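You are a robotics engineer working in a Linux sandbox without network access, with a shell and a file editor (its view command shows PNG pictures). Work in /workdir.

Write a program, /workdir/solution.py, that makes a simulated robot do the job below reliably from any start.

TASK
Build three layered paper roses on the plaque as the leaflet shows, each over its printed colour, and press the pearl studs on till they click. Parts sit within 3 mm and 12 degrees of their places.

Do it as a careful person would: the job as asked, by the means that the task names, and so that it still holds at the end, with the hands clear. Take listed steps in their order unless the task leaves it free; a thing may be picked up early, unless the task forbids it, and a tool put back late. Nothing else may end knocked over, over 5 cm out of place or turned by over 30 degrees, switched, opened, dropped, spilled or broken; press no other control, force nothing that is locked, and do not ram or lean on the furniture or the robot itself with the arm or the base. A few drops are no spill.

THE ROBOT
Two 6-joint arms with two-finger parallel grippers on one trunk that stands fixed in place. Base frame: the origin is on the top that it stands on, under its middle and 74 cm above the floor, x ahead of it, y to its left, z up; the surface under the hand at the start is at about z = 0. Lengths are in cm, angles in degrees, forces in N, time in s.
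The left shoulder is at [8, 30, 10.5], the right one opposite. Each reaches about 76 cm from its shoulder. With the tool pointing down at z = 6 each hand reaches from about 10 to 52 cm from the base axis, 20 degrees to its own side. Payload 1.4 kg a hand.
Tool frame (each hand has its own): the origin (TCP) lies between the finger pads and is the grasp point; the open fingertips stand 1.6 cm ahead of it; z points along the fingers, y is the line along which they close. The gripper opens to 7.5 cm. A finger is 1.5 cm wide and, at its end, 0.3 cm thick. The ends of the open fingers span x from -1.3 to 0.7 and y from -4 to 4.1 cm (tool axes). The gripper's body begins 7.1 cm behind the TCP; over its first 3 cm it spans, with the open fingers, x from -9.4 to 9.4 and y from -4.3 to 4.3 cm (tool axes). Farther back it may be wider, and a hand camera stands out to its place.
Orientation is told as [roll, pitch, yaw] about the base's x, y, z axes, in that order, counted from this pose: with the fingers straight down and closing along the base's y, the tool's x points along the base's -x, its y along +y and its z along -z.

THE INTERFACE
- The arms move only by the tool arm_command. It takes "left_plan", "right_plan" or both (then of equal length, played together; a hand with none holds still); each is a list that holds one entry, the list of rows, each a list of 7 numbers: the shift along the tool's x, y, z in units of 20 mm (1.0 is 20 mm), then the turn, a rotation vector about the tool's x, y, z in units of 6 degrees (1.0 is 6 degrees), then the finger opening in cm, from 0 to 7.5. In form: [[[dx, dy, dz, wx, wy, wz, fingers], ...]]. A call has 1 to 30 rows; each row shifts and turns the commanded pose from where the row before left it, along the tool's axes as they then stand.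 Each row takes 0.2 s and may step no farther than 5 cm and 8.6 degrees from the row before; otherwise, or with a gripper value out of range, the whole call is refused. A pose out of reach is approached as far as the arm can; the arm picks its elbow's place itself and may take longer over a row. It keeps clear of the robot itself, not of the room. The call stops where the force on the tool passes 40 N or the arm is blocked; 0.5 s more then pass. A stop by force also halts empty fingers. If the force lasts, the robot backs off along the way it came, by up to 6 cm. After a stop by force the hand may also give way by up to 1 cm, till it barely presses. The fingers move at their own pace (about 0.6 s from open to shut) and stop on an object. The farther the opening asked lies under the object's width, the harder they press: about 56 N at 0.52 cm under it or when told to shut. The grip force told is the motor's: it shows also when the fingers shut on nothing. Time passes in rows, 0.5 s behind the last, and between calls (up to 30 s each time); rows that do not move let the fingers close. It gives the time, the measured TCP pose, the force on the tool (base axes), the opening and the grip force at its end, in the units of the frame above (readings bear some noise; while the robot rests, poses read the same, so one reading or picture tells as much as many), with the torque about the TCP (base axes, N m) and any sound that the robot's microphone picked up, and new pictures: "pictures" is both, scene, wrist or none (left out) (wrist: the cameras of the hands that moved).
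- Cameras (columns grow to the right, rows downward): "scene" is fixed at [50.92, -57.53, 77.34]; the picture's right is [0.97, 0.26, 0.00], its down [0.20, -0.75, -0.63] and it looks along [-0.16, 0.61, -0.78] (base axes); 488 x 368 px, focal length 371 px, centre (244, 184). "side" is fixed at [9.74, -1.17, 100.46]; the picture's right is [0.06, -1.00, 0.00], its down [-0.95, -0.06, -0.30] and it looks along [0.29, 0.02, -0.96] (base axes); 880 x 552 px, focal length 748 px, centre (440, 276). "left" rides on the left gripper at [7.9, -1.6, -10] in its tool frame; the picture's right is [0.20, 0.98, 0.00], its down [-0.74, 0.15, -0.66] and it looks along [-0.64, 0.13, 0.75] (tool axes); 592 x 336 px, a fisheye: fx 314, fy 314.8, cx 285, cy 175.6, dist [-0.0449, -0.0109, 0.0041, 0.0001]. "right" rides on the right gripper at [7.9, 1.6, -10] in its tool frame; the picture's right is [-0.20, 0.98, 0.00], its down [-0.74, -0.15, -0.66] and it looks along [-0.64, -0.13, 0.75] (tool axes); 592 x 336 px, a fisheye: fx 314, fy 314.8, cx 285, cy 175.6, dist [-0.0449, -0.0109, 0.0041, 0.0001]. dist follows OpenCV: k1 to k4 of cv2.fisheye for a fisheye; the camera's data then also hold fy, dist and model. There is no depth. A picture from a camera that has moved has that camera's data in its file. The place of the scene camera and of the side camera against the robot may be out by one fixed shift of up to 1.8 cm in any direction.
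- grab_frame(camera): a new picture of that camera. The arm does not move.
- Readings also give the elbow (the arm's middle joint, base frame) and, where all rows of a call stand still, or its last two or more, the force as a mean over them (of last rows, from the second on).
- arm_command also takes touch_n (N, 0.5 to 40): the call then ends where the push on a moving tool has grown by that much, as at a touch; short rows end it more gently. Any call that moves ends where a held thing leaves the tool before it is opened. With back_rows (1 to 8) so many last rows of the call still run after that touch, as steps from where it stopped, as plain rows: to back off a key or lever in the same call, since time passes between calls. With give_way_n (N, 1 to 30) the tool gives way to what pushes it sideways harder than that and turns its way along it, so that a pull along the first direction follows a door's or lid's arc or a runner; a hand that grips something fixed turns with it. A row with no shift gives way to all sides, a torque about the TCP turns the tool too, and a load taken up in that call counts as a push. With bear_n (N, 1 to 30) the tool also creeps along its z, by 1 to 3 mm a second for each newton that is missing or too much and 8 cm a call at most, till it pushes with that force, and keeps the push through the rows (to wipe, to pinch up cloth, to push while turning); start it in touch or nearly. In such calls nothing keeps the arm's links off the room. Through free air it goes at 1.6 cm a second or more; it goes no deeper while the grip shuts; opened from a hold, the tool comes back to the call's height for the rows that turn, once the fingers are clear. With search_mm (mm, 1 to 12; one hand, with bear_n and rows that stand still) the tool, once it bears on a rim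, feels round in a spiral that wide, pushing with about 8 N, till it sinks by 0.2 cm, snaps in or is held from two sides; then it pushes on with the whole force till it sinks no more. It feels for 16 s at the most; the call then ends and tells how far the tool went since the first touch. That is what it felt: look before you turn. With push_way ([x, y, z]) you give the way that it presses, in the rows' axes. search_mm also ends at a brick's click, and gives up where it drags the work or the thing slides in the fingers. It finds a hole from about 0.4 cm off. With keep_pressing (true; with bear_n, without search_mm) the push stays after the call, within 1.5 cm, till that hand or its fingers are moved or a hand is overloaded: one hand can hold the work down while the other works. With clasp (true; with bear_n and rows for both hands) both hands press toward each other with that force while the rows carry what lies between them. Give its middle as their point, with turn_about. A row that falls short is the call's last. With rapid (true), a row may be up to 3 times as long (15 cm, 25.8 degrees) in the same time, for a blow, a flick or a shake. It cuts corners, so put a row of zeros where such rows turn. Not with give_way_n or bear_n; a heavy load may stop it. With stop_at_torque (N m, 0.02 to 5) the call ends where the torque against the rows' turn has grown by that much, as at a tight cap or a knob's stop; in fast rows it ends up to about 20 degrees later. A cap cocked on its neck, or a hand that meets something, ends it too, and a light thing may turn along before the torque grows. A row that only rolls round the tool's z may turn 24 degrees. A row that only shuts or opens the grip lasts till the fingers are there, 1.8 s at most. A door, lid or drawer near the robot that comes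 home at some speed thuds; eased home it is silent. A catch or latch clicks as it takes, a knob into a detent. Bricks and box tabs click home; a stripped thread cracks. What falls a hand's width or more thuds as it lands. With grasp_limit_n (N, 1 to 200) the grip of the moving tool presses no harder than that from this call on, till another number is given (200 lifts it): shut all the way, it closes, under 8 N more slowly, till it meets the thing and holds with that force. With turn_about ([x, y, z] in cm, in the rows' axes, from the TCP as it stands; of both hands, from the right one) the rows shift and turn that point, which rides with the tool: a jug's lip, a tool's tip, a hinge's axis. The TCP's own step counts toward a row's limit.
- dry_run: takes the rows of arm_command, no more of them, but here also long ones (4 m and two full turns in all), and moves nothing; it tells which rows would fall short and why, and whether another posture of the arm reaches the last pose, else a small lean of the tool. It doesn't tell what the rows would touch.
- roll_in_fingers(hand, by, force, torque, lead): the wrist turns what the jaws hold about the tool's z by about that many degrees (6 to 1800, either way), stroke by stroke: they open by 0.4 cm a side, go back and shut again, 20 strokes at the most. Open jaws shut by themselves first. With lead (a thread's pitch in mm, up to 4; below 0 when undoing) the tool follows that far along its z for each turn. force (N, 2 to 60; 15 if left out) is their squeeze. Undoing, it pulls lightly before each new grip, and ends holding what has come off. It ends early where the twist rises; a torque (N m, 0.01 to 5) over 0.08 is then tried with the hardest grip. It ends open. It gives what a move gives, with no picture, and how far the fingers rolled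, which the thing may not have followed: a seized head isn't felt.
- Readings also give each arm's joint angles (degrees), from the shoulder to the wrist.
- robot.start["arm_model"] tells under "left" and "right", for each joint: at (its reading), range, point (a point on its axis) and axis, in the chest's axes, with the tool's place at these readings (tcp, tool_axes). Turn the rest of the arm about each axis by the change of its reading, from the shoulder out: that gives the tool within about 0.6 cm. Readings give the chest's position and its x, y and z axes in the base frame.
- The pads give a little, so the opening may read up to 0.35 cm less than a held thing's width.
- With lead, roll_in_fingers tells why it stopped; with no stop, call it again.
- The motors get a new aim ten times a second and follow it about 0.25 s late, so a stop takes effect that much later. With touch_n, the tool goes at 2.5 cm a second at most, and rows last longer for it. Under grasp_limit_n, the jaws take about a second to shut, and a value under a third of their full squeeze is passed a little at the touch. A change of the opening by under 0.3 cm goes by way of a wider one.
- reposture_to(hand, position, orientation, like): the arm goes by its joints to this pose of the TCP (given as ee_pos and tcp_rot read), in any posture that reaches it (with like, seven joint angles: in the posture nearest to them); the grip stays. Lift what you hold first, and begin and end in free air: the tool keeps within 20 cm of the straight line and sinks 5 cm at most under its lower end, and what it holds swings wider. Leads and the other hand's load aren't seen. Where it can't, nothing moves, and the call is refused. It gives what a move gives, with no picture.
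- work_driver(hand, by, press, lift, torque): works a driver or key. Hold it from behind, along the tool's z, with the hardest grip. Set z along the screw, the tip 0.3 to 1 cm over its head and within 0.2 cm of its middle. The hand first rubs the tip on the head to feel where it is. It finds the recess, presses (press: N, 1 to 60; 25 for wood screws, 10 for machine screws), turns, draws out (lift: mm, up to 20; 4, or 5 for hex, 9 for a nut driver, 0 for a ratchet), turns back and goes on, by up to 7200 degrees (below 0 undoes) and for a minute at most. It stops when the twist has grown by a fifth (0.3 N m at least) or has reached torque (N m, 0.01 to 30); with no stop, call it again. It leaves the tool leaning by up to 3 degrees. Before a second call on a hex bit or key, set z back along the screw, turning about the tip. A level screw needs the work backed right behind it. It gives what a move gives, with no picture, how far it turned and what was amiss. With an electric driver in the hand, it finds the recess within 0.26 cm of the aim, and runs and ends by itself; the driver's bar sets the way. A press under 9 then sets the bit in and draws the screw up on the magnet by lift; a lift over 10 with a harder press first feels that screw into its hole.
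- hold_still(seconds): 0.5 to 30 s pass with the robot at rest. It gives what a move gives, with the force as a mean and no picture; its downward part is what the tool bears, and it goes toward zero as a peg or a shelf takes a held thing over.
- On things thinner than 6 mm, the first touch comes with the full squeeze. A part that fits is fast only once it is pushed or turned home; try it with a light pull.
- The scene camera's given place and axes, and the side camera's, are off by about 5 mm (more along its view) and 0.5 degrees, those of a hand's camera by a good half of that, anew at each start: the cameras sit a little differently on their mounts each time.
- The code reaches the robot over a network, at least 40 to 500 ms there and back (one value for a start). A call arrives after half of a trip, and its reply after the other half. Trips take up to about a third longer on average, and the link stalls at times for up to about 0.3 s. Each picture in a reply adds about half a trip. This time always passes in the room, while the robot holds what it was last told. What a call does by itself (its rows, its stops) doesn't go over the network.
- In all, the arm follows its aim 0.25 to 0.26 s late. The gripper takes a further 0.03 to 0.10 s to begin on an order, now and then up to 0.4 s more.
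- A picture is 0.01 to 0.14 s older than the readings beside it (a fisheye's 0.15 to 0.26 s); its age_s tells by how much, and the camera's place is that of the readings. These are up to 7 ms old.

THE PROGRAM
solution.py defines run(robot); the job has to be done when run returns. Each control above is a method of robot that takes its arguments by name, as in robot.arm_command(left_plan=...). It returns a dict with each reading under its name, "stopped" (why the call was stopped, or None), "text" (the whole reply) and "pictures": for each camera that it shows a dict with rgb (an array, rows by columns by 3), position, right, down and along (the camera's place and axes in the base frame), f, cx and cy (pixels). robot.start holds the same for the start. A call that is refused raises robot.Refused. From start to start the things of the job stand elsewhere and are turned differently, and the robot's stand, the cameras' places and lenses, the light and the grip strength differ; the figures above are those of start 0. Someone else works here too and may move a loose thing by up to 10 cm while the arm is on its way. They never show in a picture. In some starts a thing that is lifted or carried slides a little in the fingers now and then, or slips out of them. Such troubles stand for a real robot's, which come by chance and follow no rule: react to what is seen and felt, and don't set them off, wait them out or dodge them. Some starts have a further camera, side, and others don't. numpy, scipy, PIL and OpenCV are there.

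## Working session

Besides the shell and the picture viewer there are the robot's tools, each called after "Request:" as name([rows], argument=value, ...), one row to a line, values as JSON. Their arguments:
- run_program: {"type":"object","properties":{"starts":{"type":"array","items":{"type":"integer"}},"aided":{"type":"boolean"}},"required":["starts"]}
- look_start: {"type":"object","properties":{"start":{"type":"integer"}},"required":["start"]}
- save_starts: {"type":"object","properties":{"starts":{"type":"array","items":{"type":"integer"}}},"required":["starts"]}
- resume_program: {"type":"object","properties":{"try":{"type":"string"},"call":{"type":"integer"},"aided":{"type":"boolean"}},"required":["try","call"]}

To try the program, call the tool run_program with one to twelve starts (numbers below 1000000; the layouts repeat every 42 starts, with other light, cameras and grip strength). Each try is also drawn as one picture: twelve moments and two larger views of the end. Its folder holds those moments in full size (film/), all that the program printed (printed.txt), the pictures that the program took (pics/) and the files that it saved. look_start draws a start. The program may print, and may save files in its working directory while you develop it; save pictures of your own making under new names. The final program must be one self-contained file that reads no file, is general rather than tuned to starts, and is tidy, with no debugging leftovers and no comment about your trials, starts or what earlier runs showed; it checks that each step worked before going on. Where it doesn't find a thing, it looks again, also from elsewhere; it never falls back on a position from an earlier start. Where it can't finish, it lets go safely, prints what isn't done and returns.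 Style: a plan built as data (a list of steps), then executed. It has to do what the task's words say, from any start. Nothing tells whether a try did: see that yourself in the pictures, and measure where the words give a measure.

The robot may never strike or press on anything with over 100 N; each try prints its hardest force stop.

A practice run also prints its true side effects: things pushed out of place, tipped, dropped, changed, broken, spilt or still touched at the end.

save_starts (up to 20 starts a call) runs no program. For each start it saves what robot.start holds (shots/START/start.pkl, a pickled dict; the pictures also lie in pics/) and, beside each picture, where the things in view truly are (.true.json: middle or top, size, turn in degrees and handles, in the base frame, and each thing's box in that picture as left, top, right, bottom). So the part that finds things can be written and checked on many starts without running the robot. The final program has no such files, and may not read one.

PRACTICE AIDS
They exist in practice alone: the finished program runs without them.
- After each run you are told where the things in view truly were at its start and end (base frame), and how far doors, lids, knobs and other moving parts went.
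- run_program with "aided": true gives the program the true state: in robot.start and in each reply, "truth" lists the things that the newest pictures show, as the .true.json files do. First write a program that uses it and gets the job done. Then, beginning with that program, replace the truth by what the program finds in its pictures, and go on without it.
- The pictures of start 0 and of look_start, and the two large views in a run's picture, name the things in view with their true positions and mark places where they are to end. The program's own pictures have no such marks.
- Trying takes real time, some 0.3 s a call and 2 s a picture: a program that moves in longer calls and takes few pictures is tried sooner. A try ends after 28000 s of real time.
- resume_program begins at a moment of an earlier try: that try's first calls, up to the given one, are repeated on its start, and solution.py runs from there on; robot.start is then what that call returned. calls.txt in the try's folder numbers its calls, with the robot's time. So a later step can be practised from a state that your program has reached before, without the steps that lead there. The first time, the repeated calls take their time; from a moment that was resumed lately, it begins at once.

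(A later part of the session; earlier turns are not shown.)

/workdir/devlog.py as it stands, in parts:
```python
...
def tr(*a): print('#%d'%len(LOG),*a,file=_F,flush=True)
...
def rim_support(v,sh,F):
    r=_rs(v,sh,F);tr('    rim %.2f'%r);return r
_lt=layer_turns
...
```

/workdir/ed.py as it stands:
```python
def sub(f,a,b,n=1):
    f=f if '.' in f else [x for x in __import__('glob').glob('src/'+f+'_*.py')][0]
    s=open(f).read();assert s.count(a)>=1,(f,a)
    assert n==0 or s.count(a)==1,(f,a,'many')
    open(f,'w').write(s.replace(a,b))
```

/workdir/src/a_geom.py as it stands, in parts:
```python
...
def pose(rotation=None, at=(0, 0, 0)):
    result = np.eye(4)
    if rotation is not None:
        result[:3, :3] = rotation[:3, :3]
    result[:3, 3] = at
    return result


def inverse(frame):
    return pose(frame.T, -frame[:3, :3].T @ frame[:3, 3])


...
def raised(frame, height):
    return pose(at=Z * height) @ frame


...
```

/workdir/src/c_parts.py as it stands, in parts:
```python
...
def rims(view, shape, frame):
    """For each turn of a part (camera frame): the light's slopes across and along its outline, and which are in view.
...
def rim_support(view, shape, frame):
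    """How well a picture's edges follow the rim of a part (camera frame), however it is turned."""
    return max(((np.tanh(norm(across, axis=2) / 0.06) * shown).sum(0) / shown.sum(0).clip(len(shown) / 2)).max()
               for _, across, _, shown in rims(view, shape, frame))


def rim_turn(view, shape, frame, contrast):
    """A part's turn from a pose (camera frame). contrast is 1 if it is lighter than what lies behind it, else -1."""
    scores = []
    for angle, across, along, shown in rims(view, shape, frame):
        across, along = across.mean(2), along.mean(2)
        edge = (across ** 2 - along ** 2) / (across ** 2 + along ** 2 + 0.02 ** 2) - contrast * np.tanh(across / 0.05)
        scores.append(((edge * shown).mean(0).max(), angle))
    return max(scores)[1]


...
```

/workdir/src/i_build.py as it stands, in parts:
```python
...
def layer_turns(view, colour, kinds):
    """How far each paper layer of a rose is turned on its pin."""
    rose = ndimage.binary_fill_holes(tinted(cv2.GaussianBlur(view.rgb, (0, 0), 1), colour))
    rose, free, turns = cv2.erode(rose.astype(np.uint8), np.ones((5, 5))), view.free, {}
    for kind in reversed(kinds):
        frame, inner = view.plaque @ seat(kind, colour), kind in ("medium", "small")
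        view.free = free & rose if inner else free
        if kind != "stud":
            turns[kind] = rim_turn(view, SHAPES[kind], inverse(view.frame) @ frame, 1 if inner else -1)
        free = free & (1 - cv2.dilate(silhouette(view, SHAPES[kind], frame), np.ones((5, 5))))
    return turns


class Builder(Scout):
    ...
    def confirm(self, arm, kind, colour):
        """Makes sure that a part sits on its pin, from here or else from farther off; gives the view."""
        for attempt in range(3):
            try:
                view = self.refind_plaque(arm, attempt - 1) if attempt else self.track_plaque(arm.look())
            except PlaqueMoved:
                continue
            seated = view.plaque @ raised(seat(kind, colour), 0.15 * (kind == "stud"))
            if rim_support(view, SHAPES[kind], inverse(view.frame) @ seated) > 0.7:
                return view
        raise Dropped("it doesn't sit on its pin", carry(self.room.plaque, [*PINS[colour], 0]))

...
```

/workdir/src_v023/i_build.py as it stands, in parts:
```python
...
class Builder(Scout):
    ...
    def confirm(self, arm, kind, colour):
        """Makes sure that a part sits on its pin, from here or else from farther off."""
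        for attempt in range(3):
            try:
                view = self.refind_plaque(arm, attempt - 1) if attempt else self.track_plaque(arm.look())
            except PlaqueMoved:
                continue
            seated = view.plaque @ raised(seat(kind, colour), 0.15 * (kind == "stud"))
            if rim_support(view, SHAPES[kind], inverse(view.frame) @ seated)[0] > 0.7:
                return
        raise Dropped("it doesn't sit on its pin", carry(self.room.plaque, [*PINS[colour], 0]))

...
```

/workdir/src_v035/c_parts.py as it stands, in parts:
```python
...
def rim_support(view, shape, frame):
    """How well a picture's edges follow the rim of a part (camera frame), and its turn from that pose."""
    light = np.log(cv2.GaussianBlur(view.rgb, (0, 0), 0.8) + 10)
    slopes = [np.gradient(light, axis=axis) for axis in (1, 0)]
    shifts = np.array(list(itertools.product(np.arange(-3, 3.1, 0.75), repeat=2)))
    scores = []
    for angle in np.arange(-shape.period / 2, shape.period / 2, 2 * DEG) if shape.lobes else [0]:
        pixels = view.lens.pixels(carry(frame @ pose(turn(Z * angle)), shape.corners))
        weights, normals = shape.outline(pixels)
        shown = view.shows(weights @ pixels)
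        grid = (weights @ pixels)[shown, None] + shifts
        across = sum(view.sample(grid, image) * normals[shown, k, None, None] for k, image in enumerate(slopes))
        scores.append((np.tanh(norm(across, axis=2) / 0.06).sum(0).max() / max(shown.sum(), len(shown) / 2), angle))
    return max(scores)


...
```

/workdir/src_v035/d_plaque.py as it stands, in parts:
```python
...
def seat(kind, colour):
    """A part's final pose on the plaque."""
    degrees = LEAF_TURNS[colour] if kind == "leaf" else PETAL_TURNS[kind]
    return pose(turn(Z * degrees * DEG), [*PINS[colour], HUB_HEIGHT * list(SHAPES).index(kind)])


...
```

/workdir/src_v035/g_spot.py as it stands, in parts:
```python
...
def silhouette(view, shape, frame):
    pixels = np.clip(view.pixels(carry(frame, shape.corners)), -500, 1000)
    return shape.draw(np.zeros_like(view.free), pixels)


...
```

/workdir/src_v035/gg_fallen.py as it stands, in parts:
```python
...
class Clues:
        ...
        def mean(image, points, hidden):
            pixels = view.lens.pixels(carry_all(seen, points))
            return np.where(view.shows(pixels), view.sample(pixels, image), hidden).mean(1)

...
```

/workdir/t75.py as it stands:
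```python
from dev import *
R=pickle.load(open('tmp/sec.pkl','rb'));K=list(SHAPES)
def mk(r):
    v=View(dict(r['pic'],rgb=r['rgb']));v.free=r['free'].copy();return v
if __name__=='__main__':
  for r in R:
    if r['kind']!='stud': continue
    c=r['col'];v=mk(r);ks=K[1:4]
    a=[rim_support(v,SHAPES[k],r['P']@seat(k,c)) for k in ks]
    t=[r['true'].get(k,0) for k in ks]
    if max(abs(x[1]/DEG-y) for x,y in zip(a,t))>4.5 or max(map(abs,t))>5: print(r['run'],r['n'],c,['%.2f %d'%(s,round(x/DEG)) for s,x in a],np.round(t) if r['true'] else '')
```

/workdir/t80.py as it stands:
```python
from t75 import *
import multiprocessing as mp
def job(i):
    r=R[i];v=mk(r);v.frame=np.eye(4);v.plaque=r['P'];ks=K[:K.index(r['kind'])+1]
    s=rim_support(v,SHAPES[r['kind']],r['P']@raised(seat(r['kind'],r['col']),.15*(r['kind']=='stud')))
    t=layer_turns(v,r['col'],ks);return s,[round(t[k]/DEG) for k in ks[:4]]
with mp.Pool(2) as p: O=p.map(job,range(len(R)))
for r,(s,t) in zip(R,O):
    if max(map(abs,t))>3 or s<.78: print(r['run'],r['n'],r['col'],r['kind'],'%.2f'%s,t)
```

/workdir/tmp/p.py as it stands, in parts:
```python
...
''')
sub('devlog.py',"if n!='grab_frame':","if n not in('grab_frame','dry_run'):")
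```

```bash
cd /workdir; python - <<'E'
from ed import sub
sub('c','''contrast is 1 if it is lighter than what lies behind it, else -1."""''','''contrast is the usual rise of the light inward over its rim."""''')
sub('c','''        across, along = across.mean(2), along.mean(2)
        edge = (across ** 2 - along ** 2) / (across ** 2 + along ** 2 + 0.02 ** 2) - contrast * np.tanh(across / 0.05)
''','''        across, along = across.mean(2) / contrast, along.mean(2) / contrast
        edge = (across ** 2 - along ** 2) / (across ** 2 + along ** 2 + 0.16) - np.tanh(across)
''')
sub('i','1 if inner else -1)','0.05 if inner else -0.5)')
E
time OMP_NUM_THREADS=1 python t80.py | head -50; awk '/MOUNT large purple/,/SECURE large pink/' runs/034_start66/trace.txt | cut -c1-110
```

```text
03441 414 yellow large 0.95 [0, 8]
03441 418 purple large 0.90 [-2, -34]
03441 871 pink stud 1.00 [4, -2, 0, 0]
03453 380 pink large 0.95 [2, -24]
03453 384 yellow large 0.94 [0, 12]
03453 388 purple large 0.88 [0, -32]
03456 395 pink large 0.85 [0, 8]
03456 399 yellow large 0.96 [0, 8]
03456 1138 yellow stud 1.00 [0, -6, 0, 2]
03458 359 pink large 0.87 [0, -4]
03458 363 yellow large 0.96 [0, -36]
03458 801 pink small 0.93 [0, -4, -2, 0]
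03459 415 yellow large 0.96 [0, -10]
03464 411 pink large 0.85 [2, -30]
03464 415 yellow large 0.95 [0, -26]
03464 569 pink medium 0.98 [-4, 0, 0]
03464 577 purple medium 0.93 [-4, 0, 0]
03465 390 yellow large 0.96 [0, -10]
03465 394 purple large 0.91 [0, -14]
03465 1720 purple stud 1.00 [-2, 0, 4, -4]
03466 427 purple large 0.97 [-14, 0]
03466 580 purple medium 0.97 [-16, 0, 0]
03466 801 purple small 0.99 [-16, -2, -2, 0]
03466 1762 purple stud 1.00 [-16, -2, -4, -10]
03467 200 purple leaf 0.94 [-14]
03467 399 yellow large 0.96 [0, -6]
03467 541 yellow medium 0.94 [0, -4, 0]
03467 716 yellow small 0.98 [0, -6, 0, 0]
03467 806 yellow stud 1.00 [0, -6, 0, 0]
03467 825 yellow stud 1.00 [0, -6, 0, -2]
03468 490 yellow large 0.96 [0, -24]
03468 494 purple large 0.95 [-4, 0]
03468 714 pink medium 0.91 [-4, 0, 0]
03468 900 purple small 0.91 [-6, 0, 0, 0]
03469 373 yellow large 0.97 [0, -12]
03469 1010 purple stud 1.00 [-4, 0, 2, 0]
035106 382 yellow large 0.96 [0, 8]
035106 833 yellow stud 1.00 [0, -4, -6, -4]
035106 887 purple stud 1.00 [-2, 2, 10, 20]
035107 383 yellow large 0.96 [0, -14]
035107 387 purple large 0.91 [0, -20]
035107 532 yellow medium 0.98 [0, -8, 0]
035107 805 yellow stud 1.00 [0, -16, 2, 0]
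035108 446 yellow large 0.96 [0, 24]
035108 602 yellow medium 0.98 [4, 0, 0]
035108 1196 pink small 0.95 [-2, 0, -4, 0]
035108 1291 purple stud 1.00 [0, 0, 2, -12]
035110 292 purple leaf 0.96 [-4]
035110 504 yellow large 0.98 [0, -24]
035110 508 purple large 0.94 [-4, 0]
#371 MOUNT large purple
#372   choose right cost 0.1 tilt -0 spin 15 direct 1 5.6 [11.54  6.47 -0.01]  lean 1
#377   choose right cost 0.1 tilt -0 spin 14 direct 1 5.6 [ 11.48   6.29   0.00]  lean 0
#380     down [ 0.06  0.13  0.14] 81
#381     down [ 0.02  0.01 -0.09] 80
#382     down [ 0.11  0.03 -0.09] 81
#384     held [-0.06  0.02  2.59] lean 1 z -0.01 1.01 5.54
#386     held [-0.06  0.02  2.59] lean 1 z 6.10 1.0 5.54
#390     held [-0.06  0.02  2.59] lean 0 z 6.03 0.74 5.54
#390       tip [-2.13 -0.46 -1.99] sd [ 0.01  0.01  0.02] true [ 0.00  0.00 -2.00] [4.4, 5.2, 0.6]
#393   over [ 45  11 105  69  -1 -26]
#394     held [-0.06  0.02  2.59] lean 1 z 5.04 0.86 5.54
#394       tip [-0.14  0.12 -0.98] sd [ 0.01  0.01  0.04] true [ 0.00  0.00 -2.00] [0.7, 0.8, 1.4]
#397     held [-0.06  0.02  2.59] lean 1 z 4.59 0.88 5.54
#397       tip [-0.21 -0.14 -0.55] sd [ 0.01  0.01  0.03] true [ 0.00  0.00 -2.00] [-0.9, -0.8, 2.4]
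#400     held [-0.06  0.02  2.59] lean 1 z 4.52 0.83 5.54
#400       tip [-0.17 -0.15 -0.46] sd [ 0.01  0.01  0.03] true [ 0.00  0.00 -2.00] [-0.1, -1.8, 1.5]
#404     held [-0.06  0.02  2.59] lean 2 z 4.52 0.82 5.54
#404       tip [-0.14 -0.13 -0.44] sd [ 0.01  0.01  0.04] true [ 0.00  0.00 -2.00] [-0.3, -1.0, 0.8]
#408     held [-0.06  0.02  2.59] lean 3 z 3.95 0.8 5.54
#408       tip [ 0.02 -0.02  0.04] sd [ 0.01  0.01  0.04] true [ 0.00  0.00 -2.00] [-1.8, -1.5, 1.6]
#410     held [-0.06  0.02  2.59] lean 4 z 3.29 0.82 5.54
#410       tip [ 0.01 -0.01  0.75] sd [ 0.01  0.01  0.04] true [ 0.00  0.00 -2.00] [-0.3, -1.3, 2.4]
#415     rim 0.96 0
#415   =>  8.881784197001252e-16 None
#415 SECURE large pink
real	1m42.702s
user	3m8.027s
sys	0m11.417s
```

```bash
cd /workdir; python - <<'E'
from ed import sub
sub('c','''of a part (camera frame), however it is turned."""
    return max(((np.tanh(norm(across, axis=2) / 0.06) * shown).sum(0) / shown.sum(0).clip(len(shown) / 2)).max()
               for _, across, _, shown in rims(view, shape, frame))
''','''of a part (camera frame), and its turn from that pose."""
    scores = []
    for angle, across, _, shown in rims(view, shape, frame):
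        edge = np.tanh(norm(across, axis=2) / 0.06)
        scores.append((((edge * shown).sum(0) / shown.sum(0).clip(len(shown) / 2)).max(), angle))
    return max(scores)
''')
sub('c','''def rim_turn(view, shape, frame, contrast):
    """A part's turn from a pose (camera frame). contrast is the usual rise of the light inward over its rim."""''','''def nested_turn(view, shape, frame):
    """That turn for a layer within another of its colour: its rim is lighter than the shade behind it."""''')
sub('c','''        across, along = across.mean(2) / contrast, along.mean(2) / contrast
''','''        across, along = across.mean(2) / 0.05, along.mean(2) / 0.05
''')
sub('i','''        frame, inner = view.plaque @ seat(kind, colour), kind in ("medium", "small")
        view.free = free & rose if inner else free
        if kind != "stud":
            turns[kind] = rim_turn(view, SHAPES[kind], inverse(view.frame) @ frame, 0.05 if inner else -0.5)
        free = free & (1 - cv2.dilate(silhouette(view, SHAPES[kind], frame), np.ones((5, 5))))
''','''        shape, frame = SHAPES[kind], view.plaque @ seat(kind, colour)
        if kind in ("medium", "small"):
            view.free = free & rose
            turns[kind] = nested_turn(view, shape, inverse(view.frame) @ frame)
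        else:
            view.free = free
            turns[kind] = rim_support(view, shape, inverse(view.frame) @ frame)[1]
        free = free & (1 - cv2.dilate(silhouette(view, shape, frame), np.ones((5, 5))))
''')
sub('i','''"""How far each paper layer of''','''"""How far each layer of''')
sub('i','''@ seated) > 0.7:''','''@ seated)[0] > 0.7:''')
sub('devlog.py',"tr('    rim %.2f'%r)","tr('    rim %.2f'%r[0])")
sub('t80.py',"s=rim_support(v,SHAPES[r['kind']],r['P']@raised(seat(r['kind'],r['col']),.15*(r['kind']=='stud')))","s=1")
E
time OMP_NUM_THREADS=1 python t80.py | head -70 | sed 's/ 1.00//' | paste - - 
```

```text
03440 570 pink medium [4, 0, 0]	03440 855 pink stud [4, 0, 2, 0]
03440 1215 purple stud [4, 0, 0, 2]	03441 418 purple large [4, 0]
03441 605 pink medium [4, -2, 0]	03453 380 pink large [6, 0]
03453 545 yellow medium [6, 0, 0]	03453 695 pink small [-4, 0, 0, 0]
03453 699 yellow small [6, 0, -2, -2]	03456 749 purple small [4, 0, 0, -2]
03456 1223 purple stud [4, 0, 0, 0]	03458 367 purple large [-4, 0]
03458 621 pink medium [-4, -2, -2]	03458 893 yellow stud [-4, 0, -2, -2]
03459 587 pink medium [4, 2, 0]	03464 1261 purple stud [-4, 0, 2, 2]
03465 1720 purple stud [6, 0, 4, -4]	03466 427 purple large [-16, 0]
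03466 580 purple medium [-16, 0, 0]	03466 793 pink small [-4, 0, 2, 0]
03466 801 purple small [-16, 0, -2, 0]	03466 843 pink stud [-4, 0, 0, -2]
03466 1762 purple stud [-10, -2, -4, -10]	03467 200 purple leaf [-14]
03467 399 yellow large [0, -6]	03467 541 yellow medium [0, -4, 0]
03467 716 yellow small [0, -6, 0, 0]	03467 806 yellow stud [0, -6, 0, 0]
03467 825 yellow stud [2, -6, 0, -2]	03467 868 purple stud [-4, 0, 2, 0]
03468 486 pink large [-4, 0]	03468 722 purple medium [-4, 0, 0]
03468 1798 purple stud [-4, 0, 0, 2]	03468 1816 purple stud [-4, 0, 0, 0]
03469 369 pink large [4, 0]	03469 377 purple large [-4, 0]
03469 569 pink medium [4, 0, 0]	03469 809 purple small [-4, 0, 0, 2]
03469 874 pink stud [4, 0, 0, -2]	035106 833 yellow stud [0, 0, -6, -4]
035106 887 purple stud [2, 2, 10, 20]	035107 743 pink stud [-4, 0, 2, 0]
035108 446 yellow large [4, 2]	035108 1196 pink small [0, 0, -4, 0]
035108 1240 pink stud [4, 0, 0, -2]	035108 1291 purple stud [0, 0, 2, -12]
035110 292 purple leaf [-4]	035110 855 purple small [-4, 0, 0, 2]
035110 1017 purple stud [-8, 0, 0, 0]	035110 1033 purple stud [-6, 0, 0, 0]
03570 1027 purple stud [0, 2, -12, -24]	03570 1044 purple stud [2, 2, -14, -26]
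03571 599 pink medium [4, 2, 0]	03571 763 pink small [4, 2, 0, 0]
03571 771 purple small [-8, 0, -2, 0]	03571 823 pink stud [4, 2, 0, 0]
03571 976 purple stud [-4, 0, 0, 0]	03573 795 pink stud [4, 0, 0, 0]
03573 939 purple stud [-4, 0, 0, 0]	03576 785 pink stud [-4, 0, 2, 0]
03579 898 yellow large [4, 0]	03579 1022 pink medium [-4, 0, 0]
03580 411 pink large [-4, 0]	03580 605 yellow medium [2, 10, 10]
03580 609 purple medium [4, 0, 0]	03580 748 yellow small [2, 12, 10, 0]
03580 752 purple small [0, 0, 0, 4]	03580 813 pink stud [4, 0, 2, 0]
03580 871 yellow stud [4, 10, 10, 0]	03580 932 purple stud [2, 0, 0, 4]
real	1m13.991s
user	2m12.326s
sys	0m7.053s
```

```bash
cd /workdir; sed -n 1,42p src/g_spot.py; sed -n 61,200p src/h_grasp.py; sed -n '/def choose/,/def fetch/p' src/i_build.py | tail -n +13
```

```text
# ---------------------------------------------------------------- finding loose parts

KINDS = {"green": ["leaf"], "pearl": ["stud"], **{colour: ["large", "medium", "small"] for colour in PINS}}
STUD_ATTITUDES = attitudes(SHAPES["stud"])


class Part:
    """A loose part as it was last seen; worth tells how good that look was.

    A fallen one doesn't stand free and upright. If it was seen with the plaque, by_plaque is its pose against that.
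    """

    def __init__(self, kind, tint, frame, worth, fallen=False, by_plaque=None):
        self.kind, self.tint, self.frame, self.worth = kind, tint, frame, worth
        self.fallen, self.by_plaque = fallen, by_plaque
        self.shape, self.spread = SHAPES[kind], np.zeros((6, 6))

    def is_a(self, kind, tint):
        return (self.kind, self.tint) == (kind, tint)

    @property
    def measured(self):
        return self.spread.any()

    @property
    def place(self):
        return self.frame[:3, 3]

    @property
    def middle(self):
        return carry(self.frame, self.shape.middle)

    def refit(self, view, play, reaches=(10, 6, 3, 2), enough=0.5):
        """The part with its pose fitted to this view, having moved by about play; None unless enough of it fits."""
        seen, spread, share = fit_part(view, self.kind, self.tint, inverse(view.frame) @ self.frame,
                                       self.spread + play, reaches)
        fitted = Part(self.kind, self.tint, view.frame @ seen, self.worth)
        fitted.spread = spread
        return fitted if share > enough else None


def hand_room(room, tool, things):
    """How far the hand's body stays from these points and from what is under it."""
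    middles = carry(tool, HAND_BALLS[:, :3])
    ground = np.maximum(room.floor(middles), CLUTTER_HEIGHT * room.cluttered[cells(middles)])
    return (np.c_[norm(middles[:, None] - things, axis=2), middles[:, 2] - ground] - HAND_BALLS[:, 3:]).min()


def finger_room(tool, grip, things, floor):
    """How far the fingers stay from the tops of these points and, roughly, from the floor."""
    fingers = carry(tool, np.concatenate([finger_points(width) for width in np.linspace(grip.width, grip.opening, 3)]))
    apart = fingers[fingers[:, 2] < 6, None] - things[norm(things - tool[:3, 3], axis=1) < 9]
    apart[..., 2] = np.maximum(apart[..., 2], 0)
    return min(norm(apart, axis=2).min(initial=1), fingers[:, 2].min() - floor + 0.85)


def effort(room, arm, tool, opening, spare=4 * DEG):
    """How awkward a pose is for an arm; infinite where it can't or mustn't take it."""
    joints = arm.solve(raised(tool, 1), spare)
    if joints is None:
        return np.inf
    free = room.clearance(arm, joints, opening) - 0.6
    if free < 0.5:
        return np.inf
    cramped = max(0, -joints[1] / DEG - 10) / 8 + max(0, 44 - joints[2] / DEG) / 5
    return max(0, 3 - free) + cramped + joints[4] ** 2 * 2 + joints[5] ** 2 / 4


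def blindness(room, tool):
    """The cost of looking along the plaque from its middle pin, where neither of its ends is well in view."""
    by_plaque = inverse(room.plaque) @ tool
    return 12 * max(0, abs(by_plaque[0, 0]) - 0.7) * (norm(by_plaque[:2, 3] - PINS["yellow"]) < 2)


def stances(room, arm, kind, frame, tilts=FINE_TILTS):
    """The effort of each way (tilt, around) in which an arm can hold a part at this pose."""
    ways = itertools.product(tilts, range(0, 360, GRIPS[kind].step))
    tools = {(tilt, around): frame @ hold(kind, tilt, around)
             for tilt, around in ways if skew(kind, around) in ([0] if tilts is FINE_TILTS else LEAF_WIDTHS)}
    efforts = {way: effort(room, arm, tool, grip_for(kind, way[1]).opening) + blindness(room, tool) * (kind != "leaf")
               for way, tool in tools.items()}
    return {way: cost for way, cost in efforts.items() if cost < np.inf}


def grasps(room, arms, part, things, at_pin):
    """All ways to pick a part up, by pin. at_pin holds the arms' stances there; a direct grasp serves there too."""
    things = things[norm(things - part.place, axis=1) < 20]
    period = 360 // part.shape.lobes if part.shape.lobes else GRIPS[part.kind].step
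    found, (name, frame) = {pin: [] for pin in at_pin}, handle(part)
    floor = part.shape.bottom(part.frame) if part.fallen else room.floor(part.place)
    tilts = TILTS if lean(frame) > 30 * DEG else LOOSE_TILTS
    for arm in arms:
        far = norm(part.place[:2] - arm.linkage.base) > 50
        doubtful = part.fallen or part.kind == "stud" and (far or room.from_edges(part.place) < 1.3)
        for (tilt, around), cost in stances(room, arm, name, frame, tilts).items():
            grip, tool = grip_for(name, around), frame @ hold(name, tilt, around)
            holding, free = inverse(part.frame) @ tool, finger_room(tool, grip, things, floor)
            if free < 0.12 or hand_room(room, tool, things) < 0.3:
                continue
            cost += 30 * max(0, 0.85 - free) ** 2 + TILTS[tilt] / 2 + skew(name, around) / 12
            cost += 0.6 * max(0, left_leaning(inverse(holding)) / DEG - 12)
            for pin, ways in at_pin.items():
                onward = [(there + TILTS[way[0]], taker is arm and way[0] == tilt and (way[1] - around) % period == 0)
                          for taker in arms for way, there in ways[taker].items()]
                direct = min((there for there, same in onward if same and not doubtful), default=np.inf)
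                anew = DETOUR + min(onward, default=[np.inf])[0]
                if anew < np.inf:
                    joints = arm.solve(raised(tool, 1))
                    found[pin].append(Grasp(cost + min(direct, anew), arm, part, grip, holding, joints, direct <= anew))
    return found


def sliding_ways(room, part, things):
    """The few best shifts that take a part to more room, past other things; short ones on a tray, which may follow."""
    def free(shift):
        return nearest.query((outline + shift)[:, :2])[0].min()

    def cost(shift):
        place = part.place + shift
        reach = min(norm(place[:2] - base) for base in room.bases)
        tight = 2 * min(free(shift), 2) + 0.8 * min(room.gaps(place[None])[0], 10)
        return 0.2 * norm(shift) + 0.5 * max(0, reach - 48) - tight

    nearest = KDTree(things[things[:, 2] > part.place[2] - 0.3, :2])
    outline, least = carry(part.frame, part.shape.corners), 0.5
    lengths = (2.5,) if room.floor(part.place) else (2.5, 5, 7.5)
    shifts = [shift for length in lengths for shift in ring(length, 0, 24)
              if nearest.query(np.linspace(part.place, part.place + shift, 20)[:, :2])[0].min() > 1.1
              and all(free(step) > min(free(0) - 0.15, least) for step in np.linspace(0, shift, 20))]
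    return sorted(shifts, key=cost)[:4]


def slides(room, arms, part, things):
    """Ways to slide a part to more room, with the shut fingertips on its hub."""
    grip, fingers, found = GRIPS[part.kind]._replace(width=0, opening=0), finger_points(0), []
    can_slide = part.shape.lobes and lean(part.frame) < 50 * DEG and part.shape.bottom(part.frame) < 1
    shifts = sliding_ways(room, part, things) if can_slide else []
    things, hub = things[norm(things - part.place, axis=1) < 25], carry(part.frame, Z * HUB_HEIGHT)
    for angles in itertools.product((0, 20, -20, 35, -35), (0, 20, -20, 38, -38), range(0, 360, 30)):
        turned = pose(Rotation.from_euler("yxz", angles, degrees=True).as_matrix() @ TOOL_DOWN)
        lowest = min(carry(turned, fingers), key=lambda point: point[2])
        tool = pose(turned, hub - Z * lowest[2] - (lowest + carry(turned, TIP)) * [0.5, 0.5, 0])
        for arm in arms:
            first = effort(room, arm, tool, 0)
            for rank, shift in enumerate(shifts if first < np.inf else []):
                end = pose(at=shift) @ tool
                cost = SLIDING + first + effort(room, arm, end, 0) / 2 + norm(angles[:2]) / 25 + rank / 2
                if cost < np.inf and all(min(hand_room(room, at, things), finger_room(at, grip, things, -1)) > 0.5
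                                         for at in (tool, end)):
                    found.append(Grasp(cost, arm, part, grip, inverse(part.frame) @ tool, arm.solve(raised(tool, 1)),
                                       shift=shift))
                    break
    return found


def free_spots(room, parts, arms, goal, on_tray):
    """Places to set a part down on, those handiest for these arms and the goal first. on_tray favours the trays."""
    spots = MAP[::4, ::4].reshape(-1, 3)
    open_ground = ndimage.distance_transform_edt(room.top & ~room.cluttered)[::4, ::4].ravel() * CELL
    free = [open_ground, room.from_edges(spots), outside(room.plaque, PLAQUE_HALF, spots), room.gaps(spots) - 5]
    free += [norm(spots - part.place, axis=1) - part.shape.radius for part in parts]
    free = np.min(free, axis=0)
    cost = np.max([abs(norm(spots[:, :2] - arm.linkage.base, axis=1) - 31) for arm in arms], axis=0)
    cost = np.maximum(cost, 5) - 3 * np.minimum(free, 6) + norm(spots - goal, axis=1) / 12
    cost -= on_tray * (room.floor(spots) > 0)
    return [spots[k] + Z * room.floor(spots[k]) for k in np.argsort(cost) if free[k] > 3.8][:120]


def ways_down(room, arm, spot, things):
    """The cost and the tool's pose for each way in which an arm can rest its load on this spot."""
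    shape, needed, ways = arm.load.shape, righting_tilt(arm.held) / DEG, []
    grip = GRIPS[arm.load.kind]._replace(width=arm.width, opening=WIDE_OPEN if abs(needed) > 85 else arm.width + 1.5)
    for tilt, around in itertools.product({np.clip(needed, -most, most) for most in (22, 34, 42, 48, 54)},
                                          range(0, 360, 20)):
        turned = pose(turn(Z * around * DEG) @ turn(Y * tilt * DEG) @ TOOL_DOWN)
        tool = pose(turned, spot - [*carry(turned @ arm.held, shape.middle)[:2], shape.bottom(turned @ arm.held)])
        cost = effort(room, arm, tool, arm.width) + (min(abs(needed), 48) - abs(tilt)) / 2
        free = cost < np.inf and hand_room(room, tool, things) > 0.5 and finger_room(tool, grip, things, -1) > 0.6
        ways.append((cost if free else np.inf, tool))
    return ways
        at_pin = {pin: {arm: stances(self.room, arm, kind, self.room.plaque @ on_tip(kind, pin))
                        for arm in self.arms} for pin in pins}
        ways = {}
        for part in self.lying(kind, tint)[:len(pins)]:
            if kind == "stud":
                self.room.trays = [clear_of(tray, part.middle) for tray in self.room.trays]
            ways[part] = grasps(self.room, self.arms, part, self.things(but=part), at_pin)
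        part = min(itertools.permutations(ways), key=total)[0]
        self.last_seen = part.place
        easy = sorted((grasp for grasp in ways[part][colour] if grasp.cost < SLIDING), key=cost)[:12]
        grasp = next(filter(self.can_take, easy), None) if len(self.failed) < 3 else None
        if grasp is None:
            every = ways[part][colour] + slides(self.room, self.arms, part, self.things(but=part))
            grasp = next(filter(self.can_take, sorted(every, key=cost)[:60]), None)
        if grasp is None:
            self.parts.remove(part)
            self.missed.append(part)
        return grasp

    def can_take(self, grasp):
        """Whether the robot lets the arm go to a grasp, and a little nearer to its own body still."""
        arm, tool = grasp.arm, grasp.part.frame @ grasp.hold
        nearer = pose(at=1.2 * self.room.toward_robot(grasp.part.place) - 0.3 * Z) @ tool
        goals = [arm.approach(frame) for frame in (overhead(tool), overhead(nearer), nearer, tool)]
        self.park(arm.partner)
        return arm.can_follow([drawn_in(arm.joints, 1), drawn_in(grasp.joints, 1), *goals])

    def fetch(self, kind, colour):
```

```bash
cd /workdir; awk '/MOUNT small yellow/,/MOUNT small purple/' runs/035_start108/trace.txt | grep -v " rim " | cut -c1-125 | sed 's/  */ /g' | head -70; awk '/MOUNT leaf/,/SECURE leaf/' runs/035_start79/trace.txt | grep -v " rim \|held\|tip\|  down" | sed 's/  */ /g' | cut -c1-260 | head -50
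```

```text
#675 MOUNT small yellow
#676 choose right cost 9.2 tilt 0 spin -52 direct 0 0 [ 57.39 -29.94 0.00] [-1.29 -4.83 0.00] lean 0
#681 choose right cost 9.2 tilt -1 spin -52 direct 0 0 [ 57.45 -29.97 -0.01] [-1.29 -4.83 0.00] lean 1
#681 SLIDE
#684 down [ 0.17 0.01 0.29] 58
#687 down [-0.08 -0.02 0.07] 58
#688 down [-0.07 0.02 0.04] 58
#694 choose right cost 4.5 tilt -20 spin -2 direct 0 3.1 [ 56.18 -34.68 -0.04] lean 0
#699 choose right cost 7.2 tilt 32 spin -93 direct 0 3.1 [ 57.27 -30.97 0.04] lean 0
#704 choose right cost 7.8 tilt 32 spin -93 direct 0 3.1 [ 57.29 -31.22 -0.02] lean 0
#707 down [-0.14 0.03 -0.08] 54
#709 down [ 0.01 0.07 0.14] 54
#710 down [-0.01 0.02 0.10] 54
#712 held [-0.83 0.05 1.94] lean 2 z -0.06 0.95 3.09
#714 held [-0.83 0.05 1.94] lean 2 z 6.11 1.0 3.09
#717 arm_command ['heard: thud', 'stopped in row 13 (right hand): the held thing left the tool; the commanded pose is n
#718 !! move it slipped out of the fingers
#738 clues ['0.92P', '0.00', '0.54', '0.66P', '0.79P']
#738 EXAMINE small yellow [ 44.02 -10.67 0.00] -> (array([ 44.84, -11.36, 0.66]), 178, True, True) None
#739 choose right cost 62.1 tilt 28 spin -19 direct 0 1.5 [ 44.84 -11.38 1.28] lean 178
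#743 follow 0.22 False [ 45.09 -11.31 0.66]
#743 search small yellow [ 44.84 -11.38 1.28]
#763 clues ['0.92P', '0.00', '0.58', '0.73P', '0.81P']
#763 EXAMINE small yellow [ 45.09 -11.33 1.28] -> (array([ 44.84, -11.36, 0.64]), 177, True, True) None
#764 choose right cost 66.7 tilt 28 spin -39 direct 0 1.5 [ 44.81 -11.38 1.26] lean 177
#768 follow 0.26 False [ 45.04 -11.26 0.64]
#768 search small yellow [ 44.81 -11.38 1.26]
#788 clues ['0.91P', '0.41', '0.54', '0.67P', '0.78P']
#788 EXAMINE small yellow [ 45.01 -11.28 1.26] -> (array([ 44.84, -11.35, 0.65]), 177, True, True) None
#789 choose right cost 62.5 tilt 28 spin -17 direct 0 1.5 [ 44.83 -11.38 1.27] lean 177
#793 follow 0.23 False [ 45.09 -11.30 0.65]
#793 search small yellow [ 44.83 -11.38 1.27]
#809 clues ['0.93P', '0.45P', '0.84P', '0.70P']
#809 EXAMINE small yellow [ 45.08 -11.33 1.27] -> (array([ 44.81, -11.38, 0.70]), 178, True, True) None
#810 choose right cost 62.1 tilt 28 spin -24 direct 0 1.5 [ 44.79 -11.38 1.32] lean 178
#814 follow 0.22 False [ 44.96 -11.08 0.70]
#814 search small yellow [ 44.79 -11.38 1.32]
#834 clues ['0.92P', '0.00', '0.55', '0.70P', '0.82P']
#834 EXAMINE small yellow [ 44.94 -11.08 1.32] -> (array([ 44.83, -11.38, 0.65]), 175, True, True) None
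#835 choose right cost 80.1 tilt -22 spin 93 direct 0 1.5 [ 44.79 -11.41 1.27] lean 175
#839 follow 0.81 True [ 44.88 -11.28 0.58]
#840 choose right cost 77.5 tilt 28 spin 26 direct 0 1.5 [ 44.85 -11.31 1.20] lean 176
#844 follow 0.28 False [ 45.08 -11.28 0.58]
#844 search small yellow [ 44.85 -11.31 1.20]
#860 clues ['0.91P', '0.46P', '0.86P', '0.68P']
#860 EXAMINE small yellow [ 45.05 -11.31 1.20] -> (array([ 44.82, -11.39, 0.66]), 178, True, True) None
#861 choose right cost 76.4 tilt 28 spin 25 direct 0 1.5 [ 44.80 -11.39 1.28] lean 178
#865 follow 0.30 False [ 45.22 -11.09 0.66]
#865 search small yellow [ 44.80 -11.39 1.28]
#885 clues ['0.92P', '0.00', '0.54', '0.69P', '0.76P']
#885 EXAMINE small yellow [ 45.20 -11.09 1.28] -> (array([ 44.85, -11.38, 0.64]), 176, True, True) None
#886 choose right cost 70.3 tilt 28 spin 4 direct 0 1.5 [ 44.83 -11.42 1.26] lean 176
#890 follow 0.26 False [ 45.10 -11.18 0.64]
#890 search small yellow [ 44.83 -11.42 1.26]
#906 clues ['0.92P', '0.44P', '0.88P', '0.68P']
#906 EXAMINE small yellow [ 45.08 -11.22 1.26] -> (array([ 44.80, -11.38, 0.64]), 179, True, True) None
#907 choose right cost 77.1 tilt 28 spin 22 direct 0 1.5 [ 44.79 -11.38 1.26] lean 179
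#911 follow 0.29 False [ 45.25 -11.08 0.64]
#911 search small yellow [ 44.79 -11.38 1.26]
#931 clues ['0.91P', '0.40', '0.55', '0.67P', '0.76P']
#931 EXAMINE small yellow [ 45.24 -11.08 1.26] -> (array([ 44.83, -11.38, 0.70]), 178, True, True) None
#932 choose right cost 67.4 tilt 28 spin -2 direct 0 1.5 [ 44.81 -11.39 1.32] lean 178
#936 follow 0.24 False [ 44.98 -11.38 0.70]
#936 search small yellow [ 44.81 -11.39 1.32]
#952 clues ['0.93P', '0.45P', '0.84P', '0.67P']
#952 EXAMINE small yellow [ 44.96 -11.39 1.32] -> (array([ 44.83, -11.37, 0.67]), 178, True, True) None
#953 choose right cost 62.1 tilt 28 spin -23 direct 0 1.5 [ 44.82 -11.36 1.29] lean 178
#957 follow 0.23 False [ 44.93 -11.07 0.67]
#957 search small yellow [ 44.82 -11.36 1.29]
#973 clues ['0.92P', '0.42P', '0.84P', '0.67P']
#64 MOUNT leaf pink
#68 choose left cost 0.1 tilt 0 spin -29 direct 1 1.5 [ 36.76 21.32 0.40] lean 0
#73 choose left cost 0.1 tilt -0 spin -31 direct 1 1.5 [ 36.80 21.66 0.36] lean 0
#88 over [-42 40 64 76 -4 7]
#117 => 2.220446049250313e-15 None
#117 MOUNT leaf yellow
#121 choose right cost 0.3 tilt 0 spin -25 direct 1 1.5 [ 17.39 5.79 0.00] lean 0
#127 choose right cost 0.3 tilt -0 spin -26 direct 1 1.5 [ 17.47 5.89 0.01] lean 0
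#143 over [48 31 76 66 -1 53]
#161 => 2.220446049250313e-15 None
#161 MOUNT leaf purple
#165 choose right cost 7.7 tilt 22 spin -69 direct 0 4.5 [ 5.90 11.79 -0.00] lean 0
#183 choose right cost 8.9 tilt 10 spin -95 direct 0 5.9 [ 5.61 12.03 -0.02] lean 1
#184 arm_command ["right hand out of reach, approached as far as the arm can: row 7 (row 7: the arm would meet the robot's body; short by 0.5 cm and 3.0 degrees)", "stopped in row 7 (right hand): the arm was blocked (arm near the robot's body); the commanded p
#185 !! move the right arm stopped in row 7 (right hand): the arm was blocked (arm near the robot's body); the commanded pose is now the measured one
#205 choose left cost 9.2 tilt 20 spin 21 direct 0 0 [ 5.61 12.03 -0.02] [ 2.41 0.65 0.00] lean 1
#222 choose left cost 9.2 tilt 20 spin 41 direct 0 0 [ 5.55 11.85 -0.05] [ 2.41 0.65 0.00] lean 0
#235 choose left cost 9.2 tilt 20 spin 41 direct 0 0 [ 5.69 11.82 -0.02] [ 2.41 0.65 0.00] lean 0
#247 choose left cost 9.7 tilt 19 spin 4 direct 0 0 [ 5.66 11.81 0.00] [ 2.41 0.65 0.00] lean 0
#260 choose left cost 9.7 tilt 19 spin 4 direct 0 0 [ 5.70 11.79 -0.03] [ 2.41 0.65 0.00] lean 0
#274 choose left cost 10.3 tilt 35 spin 31 direct 0 0 [ 5.70 11.81 -0.03] [ 2.41 0.65 0.00] lean 0
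#278 search leaf green [ 5.70 11.81 -0.03]
#286 choose left cost 13.0 tilt 33 spin 16 direct 0 0 [ 5.63 11.84 -0.01] [ 2.41 0.65 0.00] lean 0
#291 search leaf green [ 5.63 11.84 -0.01]
#300 choose left cost 13.1 tilt 33 spin 16 direct 0 0 [ 5.66 11.82 -0.06] [ 2.41 0.65 0.00] lean 0
#314 choose left cost 13.0 tilt 33 spin 16 direct 0 0 [ 5.67 11.82 -0.02] [ 2.41 0.65 0.00] lean 0
#328 choose left cost 13.0 tilt 33 spin 16 direct 0 0 [ 5.65 11.83 -0.03] [ 2.41 0.65 0.00] lean 0
#349 choose left cost 9.2 tilt 20 spin 41 direct 0 0 [ 5.65 11.82 -0.05] [ 2.41 0.65 0.00] lean 0
#366 choose left cost 9.2 tilt 20 spin 41 direct 0 0 [ 5.69 11.83 -0.01] [ 2.41 0.65 0.00] lean 0
#379 choose left cost 9.2 tilt 20 spin 41 direct 0 0 [ 5.66 11.81 -0.01] [ 2.41 0.65 0.00] lean 0
#391 choose left cost 9.7 tilt 19 spin 4 direct 0 0 [ 5.70 11.83 -0.01] [ 2.41 0.65 0.00] lean 0
#405 choose left cost 9.7 tilt 19 spin 4 direct 0 0 [ 5.68 11.76 -0.03] [ 2.41 0.65 0.00] lean 0
#419 choose left cost 10.3 tilt 35 spin 31 direct 0 0 [ 5.69 11.79 -0.03] [ 2.41 0.65 0.00] lean 0
#423 search leaf green [ 5.69 11.79 -0.03]
#431 choose left cost 13.0 tilt 33 spin 16 direct 0 0 [ 5.62 11.82 -0.00] [ 2.41 0.65 0.00] lean 0
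#444 choose left cost 13.1 tilt 33 spin 16 direct 0 0 [ 5.62 11.81 -0.07] [ 2.41 0.65 0.00] lean 0
#458 choose left cost 13.0 tilt 33 spin 16 direct 0 0 [ 5.64 11.85 -0.03] [ 2.41 0.65 0.00] lean 0
#463 search leaf green [ 5.64 11.85 -0.03]
#472 choose left cost 13.0 tilt 33 spin 16 direct 0 0 [ 5.65 11.85 -0.04] [ 2.41 0.65 0.00] lean 0
#493 choose left cost 9.2 tilt 20 spin 41 direct 0 0 [ 5.66 11.83 -0.05] [ 2.41 0.65 0.00] lean 0
#510 choose left cost 9.2 tilt 20 spin 41 direct 0 0 [ 5.62 11.81 0.03] [ 2.41 0.65 0.00] lean 0
#523 choose left cost 9.2 tilt 20 spin 41 direct 0 0 [ 5.65 11.82 -0.01] [ 2.41 0.65 0.00] lean 0
#535 choose left cost 9.7 tilt 19 spin 4 direct 0 0 [ 5.69 11.83 -0.01] [ 2.41 0.65 0.00] lean 0
#548 choose left cost 9.7 tilt 19 spin 5 direct 0 0 [ 5.62 11.76 -0.04] [ 2.41 0.65 0.00] lean 0
#562 choose left cost 10.3 tilt 35 spin 31 direct 0 0 [ 5.68 11.79 -0.03] [ 2.41 0.65 0.00] lean 0
#566 search leaf green [ 5.68 11.79 -0.03]
#574 choose left cost 13.0 tilt 33 spin 16 direct 0 0 [ 5.63 11.87 0.01] [ 2.41 0.65 0.00] lean 0
#579 search leaf green [ 5.63 11.87 0.01]
#588 choose left cost 13.0 tilt 33 spin 16 direct 0 0 [ 5.62 11.85 -0.01] [ 2.41 0.65 0.00] lean 0
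#593 search leaf green [ 5.62 11.85 -0.01]
```

```bash
cd /workdir; rm tmp/m.png; python show.py 035_start79 f 166-240 275-279; cp tmp/m.png tmp/m1.png; rm tmp/m.png; python show.py 035_start108 f 720-743 839;  sed -n '/^def plainly_in/,$p;' src/g_spot.py; sed -n '/^def spot_parts/,/^def /p' src/g_spot.py; awk '/MOUNT small yellow/,/MOUNT small purple/' runs/035_start108/trace.txt | grep "!!\|down\|follow 0.[5-9]\|SLIDE" | tail -12
```

```text
def plainly_in(view, part):
    """Whether this view has to show the part, if it is still there."""
    near = norm(part.place - view.frame[:3, 3]) < min(36, 1.5 * view.frame[2, 3])
    return near and view.shows(view.pixels(carry(part.frame, part.shape.corners))).all()


def merge(known, found):
    """The known parts and those just found; of two sightings of the same part, the better one."""
    for part in found:
        same = [old for old in known if old.tint == part.tint
                and norm(old.place - part.place) < max(old.shape.radius, part.shape.radius, 2)]
        if all(part.worth > 0.9 * old.worth for old in same):
            known = [old for old in known if old not in same] + [part]
    return known
def spot_parts(view, room, built):
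    """All loose parts in this view."""
    views = {tint: without_roses(view, built, tint) for tint in KINDS}
    parts = [recognise(views[tint], room, patch, tint) for tint in KINDS for patch in patches(views[tint], tint)]
    return [part for part in parts if part]


def plainly_in(view, part):
#707     down [-0.14  0.03 -0.08] 54
#709     down [ 0.01  0.07  0.14] 54
#710     down [-0.01  0.02  0.10] 54
#718   !! move it slipped out of the fingers
#839     follow 0.81 True [ 44.88 -11.28   0.58]
#1141     follow 0.63 True [ 44.95 -11.33   0.63]
#1144     follow 0.66 True [ 44.88 -11.22   0.59]
#1145     down [-0.02 -0.07 -0.12] 72
#1149     down [-0.04 -0.04 -0.51] 72
#1152     down [-0.06 -0.02 -0.55] 72
#1153   !! pick_up the fingers don't get down to it
#1156   !! gather_clues it takes too long
```

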